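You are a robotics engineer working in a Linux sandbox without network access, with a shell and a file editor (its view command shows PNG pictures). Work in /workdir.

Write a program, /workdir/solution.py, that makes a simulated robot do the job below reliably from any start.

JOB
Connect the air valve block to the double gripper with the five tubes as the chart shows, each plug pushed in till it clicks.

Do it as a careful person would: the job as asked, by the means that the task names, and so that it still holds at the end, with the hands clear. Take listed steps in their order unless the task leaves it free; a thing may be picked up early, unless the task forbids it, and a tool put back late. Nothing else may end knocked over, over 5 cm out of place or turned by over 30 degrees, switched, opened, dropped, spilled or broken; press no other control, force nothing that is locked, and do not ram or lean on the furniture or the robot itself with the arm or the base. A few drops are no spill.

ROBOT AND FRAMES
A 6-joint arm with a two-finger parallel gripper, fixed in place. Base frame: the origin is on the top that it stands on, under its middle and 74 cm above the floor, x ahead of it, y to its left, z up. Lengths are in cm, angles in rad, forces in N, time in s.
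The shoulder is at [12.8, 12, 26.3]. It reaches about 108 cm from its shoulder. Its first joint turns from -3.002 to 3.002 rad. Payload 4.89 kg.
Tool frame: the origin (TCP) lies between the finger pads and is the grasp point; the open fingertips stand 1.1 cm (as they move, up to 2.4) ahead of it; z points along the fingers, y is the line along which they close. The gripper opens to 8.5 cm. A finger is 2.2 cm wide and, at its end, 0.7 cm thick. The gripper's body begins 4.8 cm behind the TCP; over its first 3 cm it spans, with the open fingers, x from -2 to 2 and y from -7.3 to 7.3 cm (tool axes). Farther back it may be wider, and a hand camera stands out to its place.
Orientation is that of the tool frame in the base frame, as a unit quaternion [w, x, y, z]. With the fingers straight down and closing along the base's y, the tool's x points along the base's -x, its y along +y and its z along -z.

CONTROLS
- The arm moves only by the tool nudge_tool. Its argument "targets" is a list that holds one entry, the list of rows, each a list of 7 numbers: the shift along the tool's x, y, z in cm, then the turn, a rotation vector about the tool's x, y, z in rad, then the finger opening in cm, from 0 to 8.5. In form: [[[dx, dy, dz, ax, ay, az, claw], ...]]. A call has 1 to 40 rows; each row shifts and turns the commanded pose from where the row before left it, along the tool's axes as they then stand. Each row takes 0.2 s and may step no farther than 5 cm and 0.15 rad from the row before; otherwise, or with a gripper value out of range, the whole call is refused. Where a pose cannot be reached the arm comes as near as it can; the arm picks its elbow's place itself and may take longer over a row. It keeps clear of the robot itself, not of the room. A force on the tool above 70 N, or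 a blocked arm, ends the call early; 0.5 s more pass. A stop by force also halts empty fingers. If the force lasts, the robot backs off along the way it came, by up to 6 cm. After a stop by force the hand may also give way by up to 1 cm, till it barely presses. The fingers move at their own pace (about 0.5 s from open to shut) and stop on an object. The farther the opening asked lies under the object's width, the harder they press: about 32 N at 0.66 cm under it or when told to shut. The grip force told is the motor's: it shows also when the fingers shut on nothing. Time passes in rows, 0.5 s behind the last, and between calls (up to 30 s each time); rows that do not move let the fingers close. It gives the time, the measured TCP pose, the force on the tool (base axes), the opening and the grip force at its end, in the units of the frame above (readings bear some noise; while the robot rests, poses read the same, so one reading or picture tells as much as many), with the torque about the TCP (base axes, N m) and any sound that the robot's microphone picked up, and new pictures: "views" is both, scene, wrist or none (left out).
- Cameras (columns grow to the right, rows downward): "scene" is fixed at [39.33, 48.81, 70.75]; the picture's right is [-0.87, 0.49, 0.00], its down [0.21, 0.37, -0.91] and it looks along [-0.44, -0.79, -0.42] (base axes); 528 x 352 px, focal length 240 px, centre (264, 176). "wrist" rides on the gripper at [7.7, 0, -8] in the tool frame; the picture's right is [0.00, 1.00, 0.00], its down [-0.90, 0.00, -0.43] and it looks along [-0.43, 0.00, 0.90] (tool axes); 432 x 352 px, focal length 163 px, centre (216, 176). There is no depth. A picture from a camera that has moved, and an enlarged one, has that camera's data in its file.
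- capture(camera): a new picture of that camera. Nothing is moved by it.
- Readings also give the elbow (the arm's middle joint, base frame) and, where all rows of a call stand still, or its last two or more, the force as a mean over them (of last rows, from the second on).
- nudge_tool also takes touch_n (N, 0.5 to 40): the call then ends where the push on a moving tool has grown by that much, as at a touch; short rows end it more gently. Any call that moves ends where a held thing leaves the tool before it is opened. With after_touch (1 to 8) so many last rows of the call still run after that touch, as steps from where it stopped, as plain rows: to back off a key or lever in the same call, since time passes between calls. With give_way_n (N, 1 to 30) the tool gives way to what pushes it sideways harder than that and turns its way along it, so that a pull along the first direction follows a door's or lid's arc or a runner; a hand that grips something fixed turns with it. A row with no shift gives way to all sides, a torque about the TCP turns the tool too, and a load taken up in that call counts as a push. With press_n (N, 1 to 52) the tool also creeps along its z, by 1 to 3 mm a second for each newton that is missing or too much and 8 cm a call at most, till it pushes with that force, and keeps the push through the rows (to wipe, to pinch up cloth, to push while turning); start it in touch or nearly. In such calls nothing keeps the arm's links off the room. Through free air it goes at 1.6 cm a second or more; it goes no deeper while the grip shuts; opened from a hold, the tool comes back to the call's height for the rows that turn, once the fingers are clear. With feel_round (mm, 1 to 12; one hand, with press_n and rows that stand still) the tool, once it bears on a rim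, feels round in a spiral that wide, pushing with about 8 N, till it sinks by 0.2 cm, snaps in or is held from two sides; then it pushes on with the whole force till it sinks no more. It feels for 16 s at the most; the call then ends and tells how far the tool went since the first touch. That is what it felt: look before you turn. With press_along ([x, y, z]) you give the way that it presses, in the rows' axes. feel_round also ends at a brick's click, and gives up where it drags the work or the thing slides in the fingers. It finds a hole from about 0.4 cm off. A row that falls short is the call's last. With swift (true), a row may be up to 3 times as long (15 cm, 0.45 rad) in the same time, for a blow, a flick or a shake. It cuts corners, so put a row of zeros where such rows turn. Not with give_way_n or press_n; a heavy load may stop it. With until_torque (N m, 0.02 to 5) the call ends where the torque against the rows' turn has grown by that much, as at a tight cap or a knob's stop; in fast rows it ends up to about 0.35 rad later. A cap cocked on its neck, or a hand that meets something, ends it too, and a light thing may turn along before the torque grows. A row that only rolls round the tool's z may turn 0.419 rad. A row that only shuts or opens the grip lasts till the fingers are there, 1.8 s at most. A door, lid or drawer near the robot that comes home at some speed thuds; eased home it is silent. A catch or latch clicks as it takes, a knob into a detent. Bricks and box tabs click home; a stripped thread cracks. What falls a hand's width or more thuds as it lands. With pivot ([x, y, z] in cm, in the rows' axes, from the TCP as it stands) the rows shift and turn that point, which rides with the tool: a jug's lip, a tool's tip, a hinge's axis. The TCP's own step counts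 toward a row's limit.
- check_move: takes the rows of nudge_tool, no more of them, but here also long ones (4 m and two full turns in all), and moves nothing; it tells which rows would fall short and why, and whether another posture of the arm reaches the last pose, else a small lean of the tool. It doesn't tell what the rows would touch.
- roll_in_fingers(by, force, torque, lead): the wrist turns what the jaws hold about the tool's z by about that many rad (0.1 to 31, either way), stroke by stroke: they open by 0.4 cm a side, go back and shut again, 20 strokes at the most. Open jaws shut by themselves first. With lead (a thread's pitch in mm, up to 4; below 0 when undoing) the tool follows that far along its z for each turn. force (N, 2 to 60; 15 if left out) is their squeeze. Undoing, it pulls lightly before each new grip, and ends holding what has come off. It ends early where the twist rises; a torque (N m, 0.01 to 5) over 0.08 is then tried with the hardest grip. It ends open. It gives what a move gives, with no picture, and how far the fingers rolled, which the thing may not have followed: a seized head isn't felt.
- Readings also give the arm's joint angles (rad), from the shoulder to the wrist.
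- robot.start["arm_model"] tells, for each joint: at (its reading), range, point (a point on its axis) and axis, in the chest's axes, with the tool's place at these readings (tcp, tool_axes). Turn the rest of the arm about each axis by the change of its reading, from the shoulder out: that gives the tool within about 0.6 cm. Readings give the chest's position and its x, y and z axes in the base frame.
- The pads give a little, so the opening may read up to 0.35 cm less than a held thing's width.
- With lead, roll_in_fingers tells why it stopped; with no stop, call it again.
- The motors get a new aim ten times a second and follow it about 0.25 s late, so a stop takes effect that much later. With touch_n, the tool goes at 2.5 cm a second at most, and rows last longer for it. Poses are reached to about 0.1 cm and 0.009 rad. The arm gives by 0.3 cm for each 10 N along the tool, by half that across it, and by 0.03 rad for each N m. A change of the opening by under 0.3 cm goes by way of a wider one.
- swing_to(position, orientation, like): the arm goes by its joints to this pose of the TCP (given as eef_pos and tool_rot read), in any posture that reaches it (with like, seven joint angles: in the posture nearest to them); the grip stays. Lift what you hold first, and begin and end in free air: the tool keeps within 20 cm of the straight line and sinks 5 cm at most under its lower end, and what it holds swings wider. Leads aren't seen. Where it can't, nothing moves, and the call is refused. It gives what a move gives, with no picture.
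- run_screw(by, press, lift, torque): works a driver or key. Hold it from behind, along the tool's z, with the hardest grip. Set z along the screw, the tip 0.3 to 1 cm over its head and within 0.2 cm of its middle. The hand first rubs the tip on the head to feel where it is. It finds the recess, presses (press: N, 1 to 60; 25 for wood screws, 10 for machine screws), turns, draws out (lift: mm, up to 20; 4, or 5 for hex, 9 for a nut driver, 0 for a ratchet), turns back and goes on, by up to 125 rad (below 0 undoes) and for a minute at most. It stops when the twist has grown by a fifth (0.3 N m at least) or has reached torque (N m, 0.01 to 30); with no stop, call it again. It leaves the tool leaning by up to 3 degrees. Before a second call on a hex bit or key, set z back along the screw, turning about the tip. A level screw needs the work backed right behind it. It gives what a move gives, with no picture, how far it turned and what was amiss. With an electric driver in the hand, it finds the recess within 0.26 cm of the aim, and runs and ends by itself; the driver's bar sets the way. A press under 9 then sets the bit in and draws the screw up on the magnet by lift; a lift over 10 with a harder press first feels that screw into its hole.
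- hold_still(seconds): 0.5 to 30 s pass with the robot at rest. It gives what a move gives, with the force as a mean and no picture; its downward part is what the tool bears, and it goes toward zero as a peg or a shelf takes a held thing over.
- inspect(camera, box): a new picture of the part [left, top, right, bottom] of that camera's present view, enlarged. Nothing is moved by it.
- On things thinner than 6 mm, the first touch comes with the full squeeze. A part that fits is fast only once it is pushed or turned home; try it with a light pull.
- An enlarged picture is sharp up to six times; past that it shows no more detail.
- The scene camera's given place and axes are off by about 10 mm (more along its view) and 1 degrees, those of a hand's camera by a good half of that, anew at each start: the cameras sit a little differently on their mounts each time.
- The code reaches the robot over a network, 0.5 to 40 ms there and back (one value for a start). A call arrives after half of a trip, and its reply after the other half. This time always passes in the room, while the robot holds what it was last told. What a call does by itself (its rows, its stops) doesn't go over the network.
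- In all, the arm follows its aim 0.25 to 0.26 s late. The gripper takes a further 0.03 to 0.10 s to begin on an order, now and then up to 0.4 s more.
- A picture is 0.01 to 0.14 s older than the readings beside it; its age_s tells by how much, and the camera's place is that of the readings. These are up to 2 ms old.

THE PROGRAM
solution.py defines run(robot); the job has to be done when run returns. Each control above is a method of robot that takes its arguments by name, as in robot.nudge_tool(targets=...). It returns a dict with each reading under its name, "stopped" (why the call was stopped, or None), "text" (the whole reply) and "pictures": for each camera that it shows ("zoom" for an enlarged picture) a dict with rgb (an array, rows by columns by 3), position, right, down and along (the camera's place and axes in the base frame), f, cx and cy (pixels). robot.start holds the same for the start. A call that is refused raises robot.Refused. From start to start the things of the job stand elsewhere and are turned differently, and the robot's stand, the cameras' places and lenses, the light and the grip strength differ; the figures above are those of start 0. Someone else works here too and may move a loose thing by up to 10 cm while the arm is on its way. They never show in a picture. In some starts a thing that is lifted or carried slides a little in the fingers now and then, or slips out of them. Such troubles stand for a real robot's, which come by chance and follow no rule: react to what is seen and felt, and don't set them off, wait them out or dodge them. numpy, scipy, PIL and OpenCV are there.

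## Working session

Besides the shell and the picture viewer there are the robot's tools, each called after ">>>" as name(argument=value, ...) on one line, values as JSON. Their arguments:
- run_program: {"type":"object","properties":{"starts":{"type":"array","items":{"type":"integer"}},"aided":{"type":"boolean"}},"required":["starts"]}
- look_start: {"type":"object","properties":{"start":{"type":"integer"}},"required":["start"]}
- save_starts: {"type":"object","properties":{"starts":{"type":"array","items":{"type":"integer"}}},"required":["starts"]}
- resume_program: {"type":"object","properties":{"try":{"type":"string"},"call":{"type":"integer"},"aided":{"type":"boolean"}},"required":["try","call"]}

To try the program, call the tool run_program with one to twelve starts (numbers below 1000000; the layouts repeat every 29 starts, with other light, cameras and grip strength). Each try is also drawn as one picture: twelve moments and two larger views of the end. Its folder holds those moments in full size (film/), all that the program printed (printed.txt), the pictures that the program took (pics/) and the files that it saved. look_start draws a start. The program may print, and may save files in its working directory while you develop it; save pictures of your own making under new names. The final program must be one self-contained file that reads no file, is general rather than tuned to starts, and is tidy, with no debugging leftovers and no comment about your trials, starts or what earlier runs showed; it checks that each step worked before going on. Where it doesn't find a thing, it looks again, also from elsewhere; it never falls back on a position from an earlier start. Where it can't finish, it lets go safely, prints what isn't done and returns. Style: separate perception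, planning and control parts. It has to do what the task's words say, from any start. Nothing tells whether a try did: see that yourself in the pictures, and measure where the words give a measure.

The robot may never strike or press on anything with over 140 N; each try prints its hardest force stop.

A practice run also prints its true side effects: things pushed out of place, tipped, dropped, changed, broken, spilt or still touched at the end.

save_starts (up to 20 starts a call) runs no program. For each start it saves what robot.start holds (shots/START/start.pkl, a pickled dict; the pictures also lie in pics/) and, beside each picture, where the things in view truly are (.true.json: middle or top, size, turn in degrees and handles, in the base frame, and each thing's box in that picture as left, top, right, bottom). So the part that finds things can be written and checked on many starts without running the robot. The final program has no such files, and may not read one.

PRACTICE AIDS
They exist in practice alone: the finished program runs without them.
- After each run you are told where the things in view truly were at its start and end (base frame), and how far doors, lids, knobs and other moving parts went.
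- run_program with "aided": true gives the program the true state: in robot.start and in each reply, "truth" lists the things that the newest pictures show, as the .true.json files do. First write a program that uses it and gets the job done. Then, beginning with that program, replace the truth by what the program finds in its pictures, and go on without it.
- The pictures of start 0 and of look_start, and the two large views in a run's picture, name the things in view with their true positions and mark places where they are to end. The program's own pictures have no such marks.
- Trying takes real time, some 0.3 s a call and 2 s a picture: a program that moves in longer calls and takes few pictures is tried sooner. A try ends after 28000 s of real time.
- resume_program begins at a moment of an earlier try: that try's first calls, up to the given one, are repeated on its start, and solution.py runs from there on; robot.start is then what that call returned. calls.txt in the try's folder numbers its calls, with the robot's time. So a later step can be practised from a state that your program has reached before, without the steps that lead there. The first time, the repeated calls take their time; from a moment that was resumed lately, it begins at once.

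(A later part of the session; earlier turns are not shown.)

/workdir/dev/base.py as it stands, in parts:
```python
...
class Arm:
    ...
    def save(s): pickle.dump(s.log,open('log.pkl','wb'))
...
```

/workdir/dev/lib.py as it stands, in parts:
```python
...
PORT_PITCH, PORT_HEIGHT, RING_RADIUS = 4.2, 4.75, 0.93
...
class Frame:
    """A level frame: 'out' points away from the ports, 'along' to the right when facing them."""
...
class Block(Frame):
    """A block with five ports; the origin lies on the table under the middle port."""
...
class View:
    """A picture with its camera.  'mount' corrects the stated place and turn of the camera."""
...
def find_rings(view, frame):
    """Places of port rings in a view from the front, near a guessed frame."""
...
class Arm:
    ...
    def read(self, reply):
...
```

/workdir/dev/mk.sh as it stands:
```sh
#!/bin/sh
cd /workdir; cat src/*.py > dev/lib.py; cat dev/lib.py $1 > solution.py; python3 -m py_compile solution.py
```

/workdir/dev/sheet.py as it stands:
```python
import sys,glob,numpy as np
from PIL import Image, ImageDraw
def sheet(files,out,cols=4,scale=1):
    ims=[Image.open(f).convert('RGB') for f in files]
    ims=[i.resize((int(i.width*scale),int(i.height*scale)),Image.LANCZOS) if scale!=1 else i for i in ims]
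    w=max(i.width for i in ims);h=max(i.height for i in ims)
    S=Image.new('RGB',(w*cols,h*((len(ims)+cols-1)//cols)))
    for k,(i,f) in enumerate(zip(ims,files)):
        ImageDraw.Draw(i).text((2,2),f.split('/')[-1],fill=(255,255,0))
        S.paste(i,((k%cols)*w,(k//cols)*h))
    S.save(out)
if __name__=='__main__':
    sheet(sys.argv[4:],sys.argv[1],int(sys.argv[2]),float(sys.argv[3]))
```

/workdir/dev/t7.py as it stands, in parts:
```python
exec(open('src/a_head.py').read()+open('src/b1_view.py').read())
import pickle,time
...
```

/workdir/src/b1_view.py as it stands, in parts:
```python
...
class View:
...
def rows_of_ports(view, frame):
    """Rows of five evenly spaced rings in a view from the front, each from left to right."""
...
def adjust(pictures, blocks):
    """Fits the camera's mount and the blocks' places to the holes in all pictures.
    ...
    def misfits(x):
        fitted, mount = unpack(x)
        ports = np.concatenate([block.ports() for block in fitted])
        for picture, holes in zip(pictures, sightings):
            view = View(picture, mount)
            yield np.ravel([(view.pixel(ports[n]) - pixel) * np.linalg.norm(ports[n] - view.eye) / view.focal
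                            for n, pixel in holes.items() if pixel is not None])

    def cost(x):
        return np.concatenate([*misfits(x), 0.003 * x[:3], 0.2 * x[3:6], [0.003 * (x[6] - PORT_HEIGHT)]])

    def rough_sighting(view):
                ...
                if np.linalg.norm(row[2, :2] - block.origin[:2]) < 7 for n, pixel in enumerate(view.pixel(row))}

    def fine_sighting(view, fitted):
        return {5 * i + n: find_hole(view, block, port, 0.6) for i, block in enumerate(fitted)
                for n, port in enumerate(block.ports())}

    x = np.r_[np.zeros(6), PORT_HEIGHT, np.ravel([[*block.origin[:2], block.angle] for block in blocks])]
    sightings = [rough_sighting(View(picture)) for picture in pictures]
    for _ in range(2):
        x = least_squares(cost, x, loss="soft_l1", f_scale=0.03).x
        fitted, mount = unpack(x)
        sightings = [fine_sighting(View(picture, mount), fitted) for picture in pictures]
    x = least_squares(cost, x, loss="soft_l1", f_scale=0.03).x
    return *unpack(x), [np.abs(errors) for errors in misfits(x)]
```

>>> run_program(starts=[0,1,2,3,4,5,6,7,8,9], aided=true)

```text
start 0: the program ran to its end; ended at 63 s after 26 calls; force stops 0; side effects: none; picture: runs/009_start0/film.png
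truly, at the start (base frame, cm): blue air tube middle [49.3, -44.3, 0.3]; blue tube plug middle [49.6, -13.6, 0.7], turned 179.0 degrees; red air tube middle [44.1, -39.7, 0.3]; red tube plug middle [43.1, -9.0, 0.7], turned -178.0 degrees; green air tube middle [34.9, -49.5, 0.3]; green tube plug middle [39.8, -19.5, 0.7], turned 174.0 degrees; yellow air tube middle [35.8, -37.9, 0.3]; yellow tube plug middle [35.3, -7.5, 0.7], turned 0.0 degrees; black air tube middle [32.1, -46.4, 0.4]; black tube plug middle [33.5, -15.8, 0.7], turned 1.0 degrees
truly, at the end (base frame, cm): blue air tube middle [49.3, -44.3, 0.3]; blue tube plug middle [49.6, -13.6, 0.7], turned 179.0 degrees; red air tube middle [44.1, -39.7, 0.3]; red tube plug middle [43.1, -9.0, 0.7], turned -178.0 degrees; green air tube middle [34.9, -49.5, 0.3]; green tube plug middle [39.8, -19.5, 0.7], turned 174.0 degrees; yellow air tube middle [35.8, -37.9, 0.3]; yellow tube plug middle [35.3, -7.5, 0.7], turned 0.0 degrees; black air tube middle [32.1, -46.4, 0.4]; black tube plug middle [33.5, -15.8, 0.7], turned 1.0 degrees
2 blocks
blocks [(array([ 31.17, -58.81,   0.  ]), np.float64(0.0028695548851796213), np.float64(6.140502470877872)), (array([ 30.89, -28.05,   0.  ]), np.float64(0.002114610215872616), np.float64(6.140502470877872))] mount [-0.74  0.88 -0.52  0.58 -0.58 -0.68] [(10, np.float64(0.004)), (0, 0), (10, np.float64(0.004)), (10, np.float64(0.003))]

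start 1: the program ran to its end; ended at 56 s after 26 calls; force stops 0; side effects: none; picture: runs/009_start1/film.png
truly, at the start (base frame, cm): blue air tube middle [42.0, -52.3, 0.4]; blue tube plug middle [42.4, -83.0, 0.7], turned 178.0 degrees; blue tube plug middle [36.9, -22.4, 0.7], turned 25.0 degrees; red air tube middle [40.8, -44.6, 0.3]; red tube plug middle [39.3, -75.1, 0.7], turned 174.0 degrees; red tube plug middle [43.8, -14.1, 0.7], turned 2.0 degrees; green air tube middle [33.4, -43.3, 0.3]; green tube plug middle [27.7, -72.8, 0.7], turned 0.0 degrees; green tube plug middle [39.3, -13.7, 0.7], turned 175.0 degrees; yellow air tube middle [32.4, -37.1, 0.3]; yellow tube plug middle [28.9, -67.3, 0.7], turned 162.0 degrees; yellow tube plug middle [34.8, -6.6, 0.7], turned -2.0 degrees; black air tube middle [35.0, -50.7, 0.4]; black tube plug middle [30.9, -80.6, 0.7], turned -6.0 degrees; black tube plug middle [35.1, -21.0, 0.7], turned -170.0 degrees; air line chart middle [-0.9, -73.9, 13.3], turned 93.0 degrees
truly, at the end (base frame, cm): blue air tube middle [42.0, -52.3, 0.4]; blue tube plug middle [36.9, -22.4, 0.7], turned 25.0 degrees; red air tube middle [40.8, -44.6, 0.3]; red tube plug middle [43.8, -14.1, 0.7], turned 2.0 degrees; green air tube middle [33.4, -43.3, 0.3]; green tube plug middle [39.3, -13.7, 0.7], turned 175.0 degrees; yellow air tube middle [32.4, -37.1, 0.3]; yellow tube plug middle [34.8, -6.6, 0.7], turned -2.0 degrees; black air tube middle [35.0, -50.7, 0.4]; black tube plug middle [35.1, -21.0, 0.7], turned -170.0 degrees
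2 blocks
blocks [(array([ 24.55, -63.98,   0.  ]), np.float64(0.0006639937029199108), np.float64(4.726973353968432)), (array([ 24.54, -33.97,   0.  ]), np.float64(0.0003864657243972949), np.float64(4.726973353968432))] mount [-0.39  0.25 -0.42  0.43  0.75 -0.31] [(10, np.float64(0.006)), (10, np.float64(0.011)), (10, np.float64(0.006)), (10, np.float64(0.011))]

start 2: the program ran to its end; ended at 59 s after 27 calls; force stops 0; side effects: none; picture: runs/009_start2/film.png
truly, at the start (base frame, cm): blue air tube middle [40.5, -54.7, 0.3]; blue tube plug middle [40.8, -85.3, 0.7], turned 3.0 degrees; blue tube plug middle [40.7, -24.1, 0.7], turned 145.0 degrees; red air tube middle [39.5, -42.9, 0.4]; red tube plug middle [41.0, -73.6, 0.7], turned 6.0 degrees; red tube plug middle [38.3, -12.2, 0.7], turned -177.0 degrees; green air tube middle [34.4, -55.8, 0.3]; green tube plug middle [35.9, -25.1, 0.7], turned -2.0 degrees; yellow air tube middle [29.5, -38.9, 0.3]; yellow tube plug middle [31.9, -69.5, 0.7], turned 5.0 degrees; yellow tube plug middle [26.9, -8.2, 0.7], turned -175.0 degrees; black air tube middle [27.5, -46.3, 0.3]; black tube plug middle [30.1, -77.0, 0.7], turned 6.0 degrees; black tube plug middle [25.0, -15.7, 0.7], turned 5.0 degrees
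truly, at the end (base frame, cm): blue air tube middle [40.5, -54.7, 0.3]; blue tube plug middle [40.7, -24.1, 0.7], turned 145.0 degrees; red air tube middle [39.5, -42.9, 0.4]; red tube plug middle [38.3, -12.2, 0.7], turned -177.0 degrees; green air tube middle [34.4, -55.8, 0.3]; green tube plug middle [35.9, -25.1, 0.7], turned -2.0 degrees; yellow air tube middle [29.5, -38.9, 0.3]; yellow tube plug middle [26.9, -8.2, 0.7], turned -175.0 degrees; black air tube middle [27.5, -46.3, 0.3]; black tube plug middle [25.0, -15.7, 0.7], turned 5.0 degrees
2 blocks
blocks [(array([ 24.51, -63.97,   0.  ]), np.float64(0.005295578858170389), np.float64(4.786434223696089)), (array([ 24.48, -34.01,   0.  ]), np.float64(0.00321677818716699), np.float64(4.786434223696089))] mount [ 0.51  0.37 -0.51 -0.15  0.4  -0.26] [(10, np.float64(0.011)), (10, np.float64(0.014)), (10, np.float64(0.011)), (10, np.float64(0.013))]

start 3: the program ran to its end; ended at 59 s after 27 calls; force stops 0; side effects: none; picture: runs/009_start3/film.png
truly, at the start (base frame, cm): blue air tube middle [43.3, -40.4, 0.3]; blue tube plug middle [44.0, -71.2, 0.7], turned 1.0 degrees; blue tube plug middle [42.7, -9.7, 0.7], turned -179.0 degrees; red air tube middle [40.5, -33.3, 0.3]; red tube plug middle [40.9, -64.0, 0.7], turned 1.0 degrees; red tube plug middle [40.1, -2.6, 0.7], turned -180.0 degrees; green air tube middle [35.6, -43.9, 0.3]; green tube plug middle [34.1, -74.6, 0.7], turned -1.0 degrees; green tube plug middle [37.2, -13.2, 0.7], turned -3.0 degrees; yellow air tube middle [29.7, -21.6, 0.3]; yellow tube plug middle [32.2, -52.3, 0.7], turned 5.0 degrees; yellow tube plug middle [26.8, 9.0, 0.7], turned -175.0 degrees; black air tube middle [25.6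, -36.7, 0.3]; black tube plug middle [24.4, -5.9, 0.7], turned 2.0 degrees; air line chart middle [0.2, -58.4, 13.3], turned 98.0 degrees
truly, at the end (base frame, cm): blue air tube middle [43.3, -40.4, 0.3]; blue tube plug middle [42.7, -9.7, 0.7], turned -179.0 degrees; red air tube middle [40.5, -33.3, 0.3]; red tube plug middle [40.1, -2.6, 0.7], turned -180.0 degrees; green air tube middle [35.6, -43.9, 0.3]; green tube plug middle [37.2, -13.2, 0.7], turned -3.0 degrees; yellow air tube middle [29.7, -21.6, 0.3]; yellow tube plug middle [26.8, 9.0, 0.7], turned -175.0 degrees; black air tube middle [25.6, -36.7, 0.3]; black tube plug middle [24.4, -5.9, 0.7], turned 2.0 degrees
2 blocks
blocks [(array([ 24.54, -53.97,   0.  ]), np.float64(-0.0028073015477083417), np.float64(4.76894417823044)), (array([ 24.54, -23.96,   0.  ]), np.float64(-0.00010504807642058751), np.float64(4.76894417823044))] mount [ 0.22 -0.34 -0.8   0.35 -0.33 -0.89] [(10, np.float64(0.018)), (10, np.float64(0.014)), (10, np.float64(0.016)), (10, np.float64(0.009))]

start 4: the program ran to its end; ended at 61 s after 27 calls; force stops 0; side effects: none; picture: runs/009_start4/film.png
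truly, at the start (base frame, cm): blue air tube middle [46.1, -46.6, 0.4]; blue tube plug middle [45.6, -16.2, 0.7], turned 8.0 degrees; red air tube middle [45.9, -36.0, 0.4]; red tube plug middle [45.3, -66.6, 0.7], turned -179.0 degrees; red tube plug middle [47.1, -5.4, 0.7], turned 2.0 degrees; green air tube middle [41.6, -43.8, 0.3]; green tube plug middle [41.7, -13.1, 0.7], turned 0.0 degrees; yellow air tube middle [45.8, -33.8, 0.3]; yellow tube plug middle [49.1, -64.3, 0.7], turned 3.0 degrees; yellow tube plug middle [42.0, -3.3, 0.7], turned -174.0 degrees; black air tube middle [34.9, -42.3, 0.3]; black tube plug middle [33.6, -11.6, 0.7], turned 3.0 degrees
truly, at the end (base frame, cm): blue air tube middle [46.1, -46.6, 0.4]; blue tube plug middle [45.6, -16.2, 0.7], turned 8.0 degrees; red air tube middle [45.9, -36.0, 0.4]; red tube plug middle [47.1, -5.4, 0.7], turned 2.0 degrees; green air tube middle [41.6, -43.8, 0.3]; green tube plug middle [41.7, -13.1, 0.7], turned 0.0 degrees; yellow air tube middle [45.8, -33.8, 0.3]; yellow tube plug middle [42.0, -3.3, 0.7], turned -174.0 degrees; black air tube middle [34.9, -42.3, 0.3]; black tube plug middle [33.6, -11.6, 0.7], turned 3.0 degrees
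2 blocks
blocks [(array([ 29.44, -59.02,   0.  ]), np.float64(0.0051916049722667305), np.float64(4.755207870032022)), (array([ 29.41, -29.  ,   0.  ]), np.float64(0.00325567813703533), np.float64(4.755207870032022))] mount [-0.45  0.2   1.19 -0.14 -1.01 -0.23] [(10, np.float64(0.01)), (10, np.float64(0.01)), (10, np.float64(0.012)), (10, np.float64(0.008))]

start 5: the program ran to its end; ended at 58 s after 26 calls; force stops 0; side effects: none; picture: runs/009_start5/film.png
truly, at the start (base frame, cm): blue air tube middle [44.0, -50.7, 0.3]; blue tube plug middle [43.7, -81.4, 0.7], turned -1.0 degrees; blue tube plug middle [44.3, -19.9, 0.7], turned 179.0 degrees; red air tube middle [39.7, -40.3, 0.3]; red tube plug middle [40.2, -71.1, 0.7], turned 1.0 degrees; red tube plug middle [39.1, -9.6, 0.7], turned -179.0 degrees; green air tube middle [26.5, -38.1, 0.3]; green tube plug middle [27.2, -68.8, 0.7], turned 3.0 degrees; green tube plug middle [25.9, -7.3, 0.7], turned 1.0 degrees; yellow air tube middle [35.7, -27.8, 0.3]; yellow tube plug middle [32.7, -58.4, 0.7], turned -5.0 degrees; yellow tube plug middle [38.4, 2.8, 0.7], turned 175.0 degrees; black air tube middle [30.2, -46.7, 0.3]; black tube plug middle [33.2, -77.3, 0.7], turned 7.0 degrees; black tube plug middle [27.2, -16.1, 0.7], turned 6.0 degrees; air line chart middle [-6.9, -61.8, 13.3], turned 78.0 degrees
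truly, at the end (base frame, cm): blue air tube middle [44.0, -50.7, 0.3]; blue tube plug middle [43.7, -81.4, 0.7], turned -1.0 degrees; blue tube plug middle [44.3, -19.9, 0.7], turned 179.0 degrees; red air tube middle [39.7, -40.3, 0.3]; red tube plug middle [40.2, -71.1, 0.7], turned 1.0 degrees; red tube plug middle [39.1, -9.6, 0.7], turned -179.0 degrees; green air tube middle [26.5, -38.1, 0.3]; green tube plug middle [27.2, -68.8, 0.7], turned 3.0 degrees; green tube plug middle [25.9, -7.3, 0.7], turned 1.0 degrees; yellow air tube middle [35.7, -27.8, 0.3]; yellow tube plug middle [32.7, -58.4, 0.7], turned -5.0 degrees; yellow tube plug middle [38.4, 2.8, 0.7], turned 175.0 degrees; black air tube middle [30.2, -46.7, 0.3]; black tube plug middle [33.2, -77.3, 0.7], turned 7.0 degrees; black tube plug middle [27.2, -16.1, 0.7], turned 6.0 degrees
2 blocks
blocks [(array([ 24.58, -58.95,   0.  ]), np.float64(-0.0016401236172041576), np.float64(4.71985453290915)), (array([ 24.57, -28.96,   0.  ]), np.float64(-0.002608418351872486), np.float64(4.71985453290915))] mount [ 0.43  0.4   1.2  -0.76 -0.06 -0.25] [(10, np.float64(0.005)), (10, np.float64(0.009)), (10, np.float64(0.006)), (10, np.float64(0.005))]

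start 6: the program ran to its end; ended at 58 s after 28 calls; force stops 0; side effects: none; picture: runs/009_start6/film.png
truly, at the start (base frame, cm): blue air tube middle [38.7, -58.4, 0.3]; blue tube plug middle [38.0, -89.2, 0.7], turned -1.0 degrees; blue tube plug middle [39.5, -27.7, 0.7], turned 178.0 degrees; red air tube middle [44.6, -46.4, 0.3]; red tube plug middle [45.3, -77.1, 0.7], turned 3.0 degrees; red tube plug middle [43.7, -15.6, 0.7], turned -180.0 degrees; green air tube middle [30.6, -59.8, 0.3]; green tube plug middle [31.6, -90.5, 0.7], turned 177.0 degrees; green tube plug middle [31.9, -29.2, 0.7], turned -9.0 degrees; yellow air tube middle [43.6, -43.0, 0.5]; yellow tube plug middle [40.2, -72.6, 0.7], turned -178.0 degrees; yellow tube plug middle [48.3, -13.8, 0.7], turned 12.0 degrees; black air tube middle [32.8, -52.3, 0.3]; black tube plug middle [29.4, -82.7, 0.7], turned -6.0 degrees; black tube plug middle [34.8, -21.8, 0.7], turned 176.0 degrees
truly, at the end (base frame, cm): blue air tube middle [38.7, -58.4, 0.3]; blue tube plug middle [38.0, -89.2, 0.7], turned -1.0 degrees; blue tube plug middle [39.5, -27.7, 0.7], turned 178.0 degrees; red air tube middle [44.6, -46.4, 0.3]; red tube plug middle [45.3, -77.1, 0.7], turned 3.0 degrees; red tube plug middle [43.7, -15.6, 0.7], turned -180.0 degrees; green air tube middle [30.6, -59.8, 0.3]; green tube plug middle [31.6, -90.5, 0.7], turned 177.0 degrees; green tube plug middle [31.9, -29.2, 0.7], turned -9.0 degrees; yellow air tube middle [43.6, -43.0, 0.5]; yellow tube plug middle [40.2, -72.6, 0.7], turned -178.0 degrees; yellow tube plug middle [48.3, -13.8, 0.7], turned 12.0 degrees; black air tube middle [32.8, -52.3, 0.3]; black tube plug middle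 [29.4, -82.7, 0.7], turned -6.0 degrees; black tube plug middle [34.8, -21.8, 0.7], turned 176.0 degrees
2 blocks
blocks [(array([ 29.57, -64.  ,   0.  ]), np.float64(0.0012936723613596246), np.float64(4.747807903223482)), (array([ 29.53, -34.  ,   0.  ]), np.float64(0.00021549386828423857), np.float64(4.747807903223482))] mount [ 0.28 -0.41 -0.94 -0.49 -0.64 -0.25] [(10, np.float64(0.006)), (10, np.float64(0.011)), (10, np.float64(0.006)), (10, np.float64(0.004))]

start 7: the program ran to its end; ended at 56 s after 27 calls; force stops 0; side effects: none; picture: runs/009_start7/film.png
truly, at the start (base frame, cm): blue air tube middle [42.1, -57.6, 0.3]; blue tube plug middle [43.8, -26.8, 0.7], turned 177.0 degrees; red air tube middle [36.5, -34.8, 0.3]; red tube plug middle [40.0, -65.0, 0.7], turned -173.0 degrees; red tube plug middle [33.7, -4.5, 0.7], turned 5.0 degrees; green air tube middle [36.2, -51.0, 0.5]; green tube plug middle [31.7, -20.6, 0.7], turned -168.0 degrees; yellow air tube middle [31.8, -41.5, 0.4]; yellow tube plug middle [27.4, -71.9, 0.7], turned -8.0 degrees; yellow tube plug middle [36.3, -11.1, 0.7], turned 162.0 degrees; black air tube middle [33.1, -54.1, 0.3]; black tube plug middle [30.8, -23.5, 0.7], turned 178.0 degrees
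truly, at the end (base frame, cm): blue air tube middle [42.1, -57.6, 0.3]; blue tube plug middle [43.8, -26.8, 0.7], turned 177.0 degrees; red air tube middle [36.5, -34.8, 0.3]; red tube plug middle [33.7, -4.5, 0.7], turned 5.0 degrees; green air tube middle [36.2, -51.0, 0.5]; green tube plug middle [31.7, -20.6, 0.7], turned -168.0 degrees; yellow air tube middle [31.8, -41.5, 0.4]; yellow tube plug middle [36.3, -11.1, 0.7], turned 162.0 degrees; black air tube middle [33.1, -54.1, 0.3]; black tube plug middle [30.8, -23.5, 0.7], turned 178.0 degrees
2 blocks
blocks [(array([ 24.57, -63.98,   0.  ]), np.float64(0.004606655565748128), np.float64(4.763023202286469)), (array([ 24.56, -33.99,   0.  ]), np.float64(0.0025390851257254387), np.float64(4.763023202286469))] mount [-0.06 -0.44  0.09 -0.68 -1.36  0.24] [(10, np.float64(0.011)), (10, np.float64(0.022)), (10, np.float64(0.006)), (10, np.float64(0.006))]

start 8: the program ran to its end; ended at 64 s after 28 calls; force stops 0; side effects: none; picture: runs/009_start8/film.png
truly, at the start (base frame, cm): blue air tube middle [48.0, -51.0, 0.3]; blue tube plug middle [47.6, -81.8, 0.7], turned -1.0 degrees; blue tube plug middle [48.4, -20.3, 0.7], turned 179.0 degrees; red air tube middle [45.8, -31.4, 0.3]; red tube plug middle [45.1, -62.1, 0.7], turned -1.0 degrees; red tube plug middle [46.6, -0.6, 0.7], turned 178.0 degrees; green air tube middle [42.2, -44.1, 0.3]; green tube plug middle [41.8, -74.8, 0.7], turned 1.0 degrees; green tube plug middle [42.6, -13.3, 0.7], turned -1.0 degrees; yellow air tube middle [35.1, -35.0, 0.5]; yellow tube plug middle [32.8, -65.4, 0.7], turned 166.0 degrees; yellow tube plug middle [35.1, -4.3, 0.7], turned -3.0 degrees; black air tube middle [31.0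, -52.5, 0.3]; black tube plug middle [30.0, -83.2, 0.7], turned -3.0 degrees; air line chart middle [6.5, -65.4, 13.3], turned 100.0 degrees
truly, at the end (base frame, cm): blue air tube middle [48.0, -51.0, 0.3]; blue tube plug middle [48.4, -20.3, 0.7], turned 179.0 degrees; red air tube middle [45.8, -31.4, 0.3]; red tube plug middle [46.6, -0.6, 0.7], turned 178.0 degrees; green air tube middle [42.2, -44.1, 0.3]; green tube plug middle [42.6, -13.3, 0.7], turned -1.0 degrees; yellow air tube middle [35.1, -35.0, 0.5]; yellow tube plug middle [35.1, -4.3, 0.7], turned -3.0 degrees; black air tube middle [31.0, -52.5, 0.3]; black tube plug middle [32.5, -21.9, 0.7], turned 171.0 degrees
2 blocks
blocks [(array([ 29.49, -58.98,   0.  ]), np.float64(0.004070867942414744), np.float64(4.734369874412506)), (array([ 29.45, -28.98,   0.  ]), np.float64(0.0028156604981008568), np.float64(4.734369874412506))] mount [-0.19 -0.55  0.02 -0.88 -0.23  0.58] [(10, np.float64(0.009)), (10, np.float64(0.009)), (10, np.float64(0.008)), (10, np.float64(0.018))]

start 9: the program ran to its end; ended at 60 s after 26 calls; force stops 0; side effects: none; picture: runs/009_start9/film.png
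truly, at the start (base frame, cm): blue air tube middle [47.9, -50.1, 0.4]; blue tube plug middle [47.5, -80.8, 0.7], turned -2.0 degrees; blue tube plug middle [44.2, -19.8, 0.7], turned -167.0 degrees; red air tube middle [45.5, -45.3, 0.3]; red tube plug middle [45.9, -75.8, 0.7], turned 178.0 degrees; red tube plug middle [47.3, -14.8, 0.7], turned -1.0 degrees; green air tube middle [44.1, -38.0, 0.3]; green tube plug middle [42.4, -68.7, 0.7], turned 177.0 degrees; green tube plug middle [45.9, -7.3, 0.7], turned -6.0 degrees; yellow air tube middle [31.3, -39.1, 0.3]; yellow tube plug middle [31.7, -69.8, 0.7], turned 1.0 degrees; yellow tube plug middle [30.7, -8.4, 0.7], turned -179.0 degrees; black air tube middle [36.6, -48.3, 0.3]; black tube plug middle [38.0, -79.0, 0.7], turned 4.0 degrees; black tube plug middle [35.3, -17.5, 0.7], turned 3.0 degrees
truly, at the end (base frame, cm): blue air tube middle [47.9, -50.1, 0.4]; blue tube plug middle [44.2, -19.8, 0.7], turned -167.0 degrees; red air tube middle [45.5, -45.3, 0.3]; red tube plug middle [47.3, -14.8, 0.7], turned -1.0 degrees; green air tube middle [44.1, -38.0, 0.3]; green tube plug middle [45.9, -7.3, 0.7], turned -6.0 degrees; yellow air tube middle [31.3, -39.1, 0.3]; yellow tube plug middle [30.7, -8.4, 0.7], turned -179.0 degrees; black air tube middle [36.6, -48.3, 0.3]; black tube plug middle [35.3, -17.5, 0.7], turned 3.0 degrees
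2 blocks
blocks [(array([ 29.53, -59.  ,   0.  ]), np.float64(-0.0006704841549855922), np.float64(4.769547915754962)), (array([ 29.55, -28.98,   0.  ]), np.float64(0.00025554920402629455), np.float64(4.769547915754962))] mount [ 0.48 -0.31  1.14 -0.08  0.01  0.96] [(10, np.float64(0.014)), (10, np.float64(0.01)), (10, np.float64(0.012)), (10, np.float64(0.013))]
```

```bash
cd /workdir && cat > dev/t10.py <<'E'
import sys,pickle,time;sys.path.insert(0,'dev')
from lib import *
from PIL import Image
D=pickle.load(open('runs/009_start0/data.pkl','rb'))
ims=[p['rgb'] for p in D['cal']]
Image.fromarray(np.concatenate([np.concatenate([cv2.resize(i,(432,352)) for i in ims[:2]],1),np.concatenate([cv2.resize(i,(432,352)) for i in ims[2:]],1)])).save('dev/o.png')
print([i.shape for i in ims],[p['rgb'].shape for p in D['top']])
work=Block(np.array([29.5,-59,0]),0.)
for p in D['cal']: print(np.round(find_rings(View(p),work),2).tolist())
E
python3 dev/t10.py
```

```text
[(352, 432, 3), (352, 432, 3), (352, 432, 3), (352, 432, 3)] [(352, 432, 3), (352, 432, 3), (352, 432, 3)]
[[28.5, -54.38, 4.75], [28.5, -59.0, 4.75], [28.5, -49.75, 4.75], [28.5, -63.62, 4.75], [28.75, -67.88, 4.75]]
[[28.75, -32.88, 4.75], [28.75, -37.5, 4.75], [28.75, -28.0, 4.75], [29.0, -23.75, 4.75], [28.88, -18.88, 4.75]]
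[[30.25, -33.5, 4.75], [30.25, -29.12, 4.75], [30.38, -20.5, 4.75], [30.25, -24.75, 4.75], [30.25, -37.88, 4.75]]
[[30.25, -59.5, 4.75], [30.12, -55.0, 4.75], [30.12, -63.88, 4.75], [30.12, -68.25, 4.75], [30.38, -51.0, 4.75], [34.62, -64.75, 4.75]]
```

View /workdir/dev/o.png

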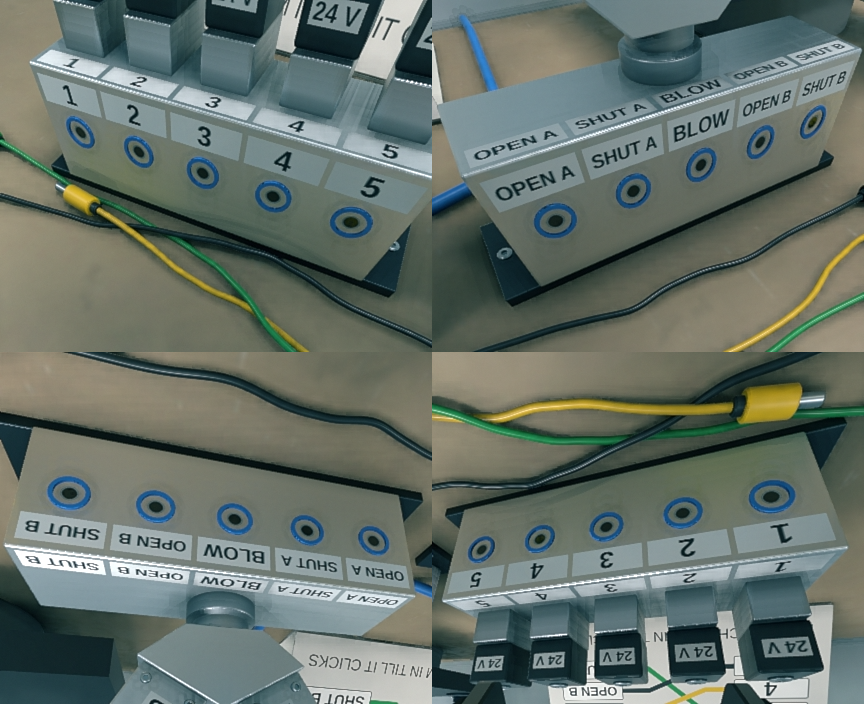

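```bash
cd /workdir && python3 - <<'E'
p='src/b1_view.py';s=open(p).read()
s=s.replace('''    def cost(x):
        return np.concatenate([*misfits(x), 0.003 * x[:3], 0.2 * x[3:6], [0.003 * (x[6] - PORT_HEIGHT)]])
''','''    def cost(x, noise):
        return np.r_[np.concatenate(list(misfits(x))) / noise, x[:3] / 1.0, x[3:6] / 0.015, (x[6] - PORT_HEIGHT) / 0.05]
''')
s=s.replace('''    for _ in range(2):
        x = least_squares(cost, x, loss="soft_l1", f_scale=0.03).x
''','''    for noise in (0.15, 0.03):
        x = least_squares(cost, x, loss="soft_l1", f_scale=2, args=(noise,)).x
''').replace('''    x = least_squares(cost, x, loss="soft_l1", f_scale=0.03).x''','''    x = least_squares(cost, x, loss="soft_l1", f_scale=2, args=(0.012,)).x''')
open(p,'w').write(s)
E
sh dev/mk.sh dev/hook_collect.py; cat > dev/t9.py <<'E'
import sys,pickle,time,glob;sys.path.insert(0,'dev')
from lib import *
np.set_printoptions(precision=3,suppress=True,linewidth=200)
for f in sorted(glob.glob('runs/00[89]_start*')):
    D=pickle.load(open(f'{f}/data.pkl','rb'))
    work=Frame(*D['guess']);blocks=[]
    for p in D['search']:
        for b in map(block_at,rows_of_ports(View(p),work)):
            if all(np.linalg.norm(b.origin-o.origin)>10 for o in blocks): blocks.append(b)
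    blocks.sort(key=lambda b:b.origin@work.along)
    t=time.time();b,m,e=adjust(D['cal'],blocks);print(f[5:],b[0].origin[:2],b[1].origin[:2],round(b[0].port_height,3),m,[(len(q),round(float(q.max()),3)) for q in e])
    D['blocks']=[(q.origin,q.angle,q.port_height) for q in b];D['mount']=m;pickle.dump(D,open(f'{f}/data.pkl','wb'))
E
python3 dev/t9.py
cat > dev/t10.py <<'E'
import sys,pickle,time;sys.path.insert(0,'dev')
from lib import *
from PIL import Image
rows=[]
for k in (0,3,5):
    D=pickle.load(open(f'runs/009_start{k}/data.pkl','rb'))
    rows.append(np.concatenate([p['rgb'] for p in D['top']],1))
Image.fromarray(np.concatenate(rows)).save('dev/o.png')
E
python3 dev/t10.py
```

```text
008_start13 [ 55.556 -27.903] [34.338 -6.666] 4.744 [-0.082 -0.074 -1.495 -0.011  0.001  0.002] [(10, 0.009), (10, 0.011), (10, 0.008)]
008_start5 [ 24.617 -58.965] [ 24.623 -28.931] 4.753 [ 0.446  0.364  1.123 -0.01  -0.001 -0.003] [(10, 0.006), (10, 0.005), (10, 0.005)]
009_start0 [ 29.476 -58.996] [ 29.472 -28.996] 4.757 [-0.159  0.178  1.478  0.01  -0.005 -0.007] [(10, 0.013), (10, 0.013), (10, 0.009), (10, 0.006)]
009_start1 [ 24.546 -63.979] [ 24.54  -33.966] 4.727 [-0.393  0.252 -0.419  0.004  0.008 -0.003] [(10, 0.006), (10, 0.011), (10, 0.006), (10, 0.011)]
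009_start2 [ 24.509 -63.974] [ 24.477 -34.01 ] 4.786 [ 0.516  0.371 -0.514 -0.002  0.004 -0.003] [(10, 0.011), (10, 0.015), (10, 0.011), (10, 0.013)]
009_start3 [ 24.535 -53.971] [ 24.543 -23.961] 4.769 [ 0.225 -0.34  -0.803  0.004 -0.003 -0.009] [(10, 0.018), (10, 0.014), (10, 0.016), (10, 0.01)]
009_start4 [ 29.442 -59.021] [ 29.408 -29.005] 4.755 [-0.451  0.196  1.19  -0.001 -0.01  -0.002] [(10, 0.01), (10, 0.01), (10, 0.012), (10, 0.008)]
009_start5 [ 24.578 -58.948] [ 24.572 -28.959] 4.721 [ 0.432  0.403  1.202 -0.008 -0.001 -0.002] [(10, 0.005), (10, 0.009), (10, 0.006), (10, 0.006)]
009_start6 [ 29.568 -63.997] [ 29.53  -33.997] 4.748 [ 0.276 -0.407 -0.942 -0.005 -0.006 -0.002] [(10, 0.006), (10, 0.011), (10, 0.007), (10, 0.004)]
009_start7 [ 24.568 -63.976] [ 24.563 -33.995] 4.763 [-0.061 -0.436  0.086 -0.007 -0.014  0.002] [(10, 0.011), (10, 0.022), (10, 0.006), (10, 0.006)]
009_start8 [ 29.493 -58.981] [ 29.452 -28.981] 4.735 [-0.19  -0.545  0.018 -0.009 -0.002  0.006] [(10, 0.009), (10, 0.009), (10, 0.008), (10, 0.018)]
009_start9 [ 29.527 -58.999] [ 29.55  -28.982] 4.769 [ 0.486 -0.309  1.137 -0.001  0.     0.009] [(10, 0.014), (10, 0.01), (10, 0.012), (10, 0.014)]
```

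View /workdir/dev/o.png

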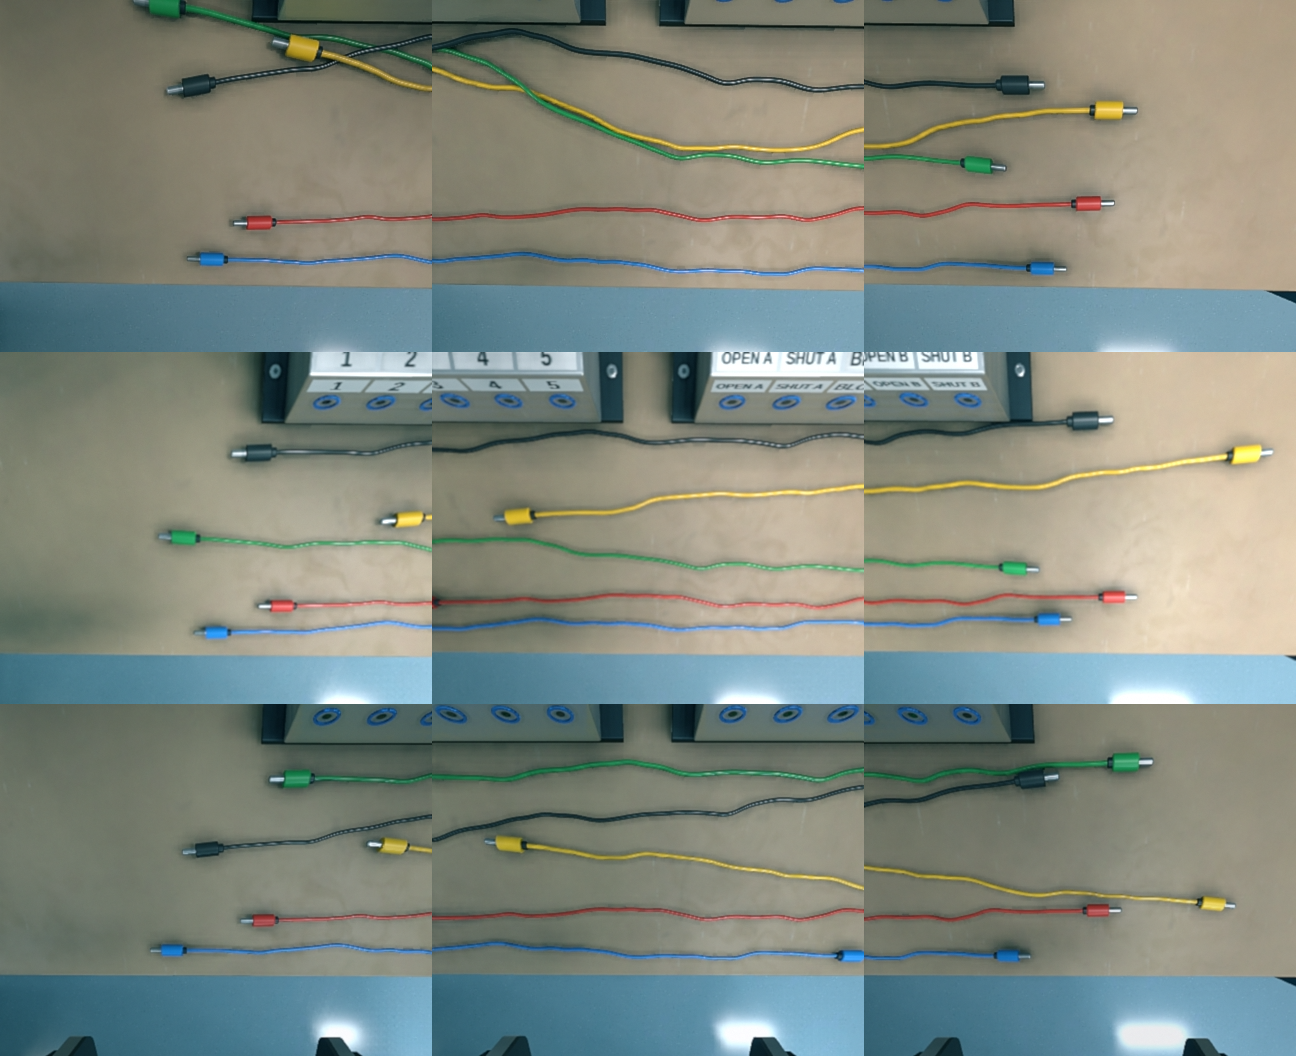

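```bash
cd /workdir && ls runs/005_start0/pics runs/005_start0/film | head -60; python3 dev/sheet.py dev/o.png 4 0.75 $(ls runs/005_start0/pics/*zoom*.png | tail -12)
```

```text
runs/005_start0/film:
00_0s.png
01_5s.png
02_11s.png
03_23s.png
04_28s.png
05_34s.png
06_41s.png
07_47s.png
08_53s.png
09_64s.png
10_70s.png
11_74s.png

runs/005_start0/pics:
000_scene.json
000_scene.png
000_wrist.json
000_wrist.png
004_zoom.json
004_zoom.png
008_zoom.json
008_zoom.png
011_zoom.json
011_zoom.png
014_zoom.json
014_zoom.png
020_zoom.json
020_zoom.png
035_zoom.json
035_zoom.png
041_wrist.json
041_wrist.png
045_wrist.json
045_wrist.png
048_zoom.json
048_zoom.png
053_zoom.json
053_zoom.png
055_zoom.json
055_zoom.png
059_zoom.json
059_zoom.png
065_zoom.json
065_zoom.png
075_zoom.json
075_zoom.png
081_wrist.json
081_wrist.png
084_wrist.json
084_wrist.png
```

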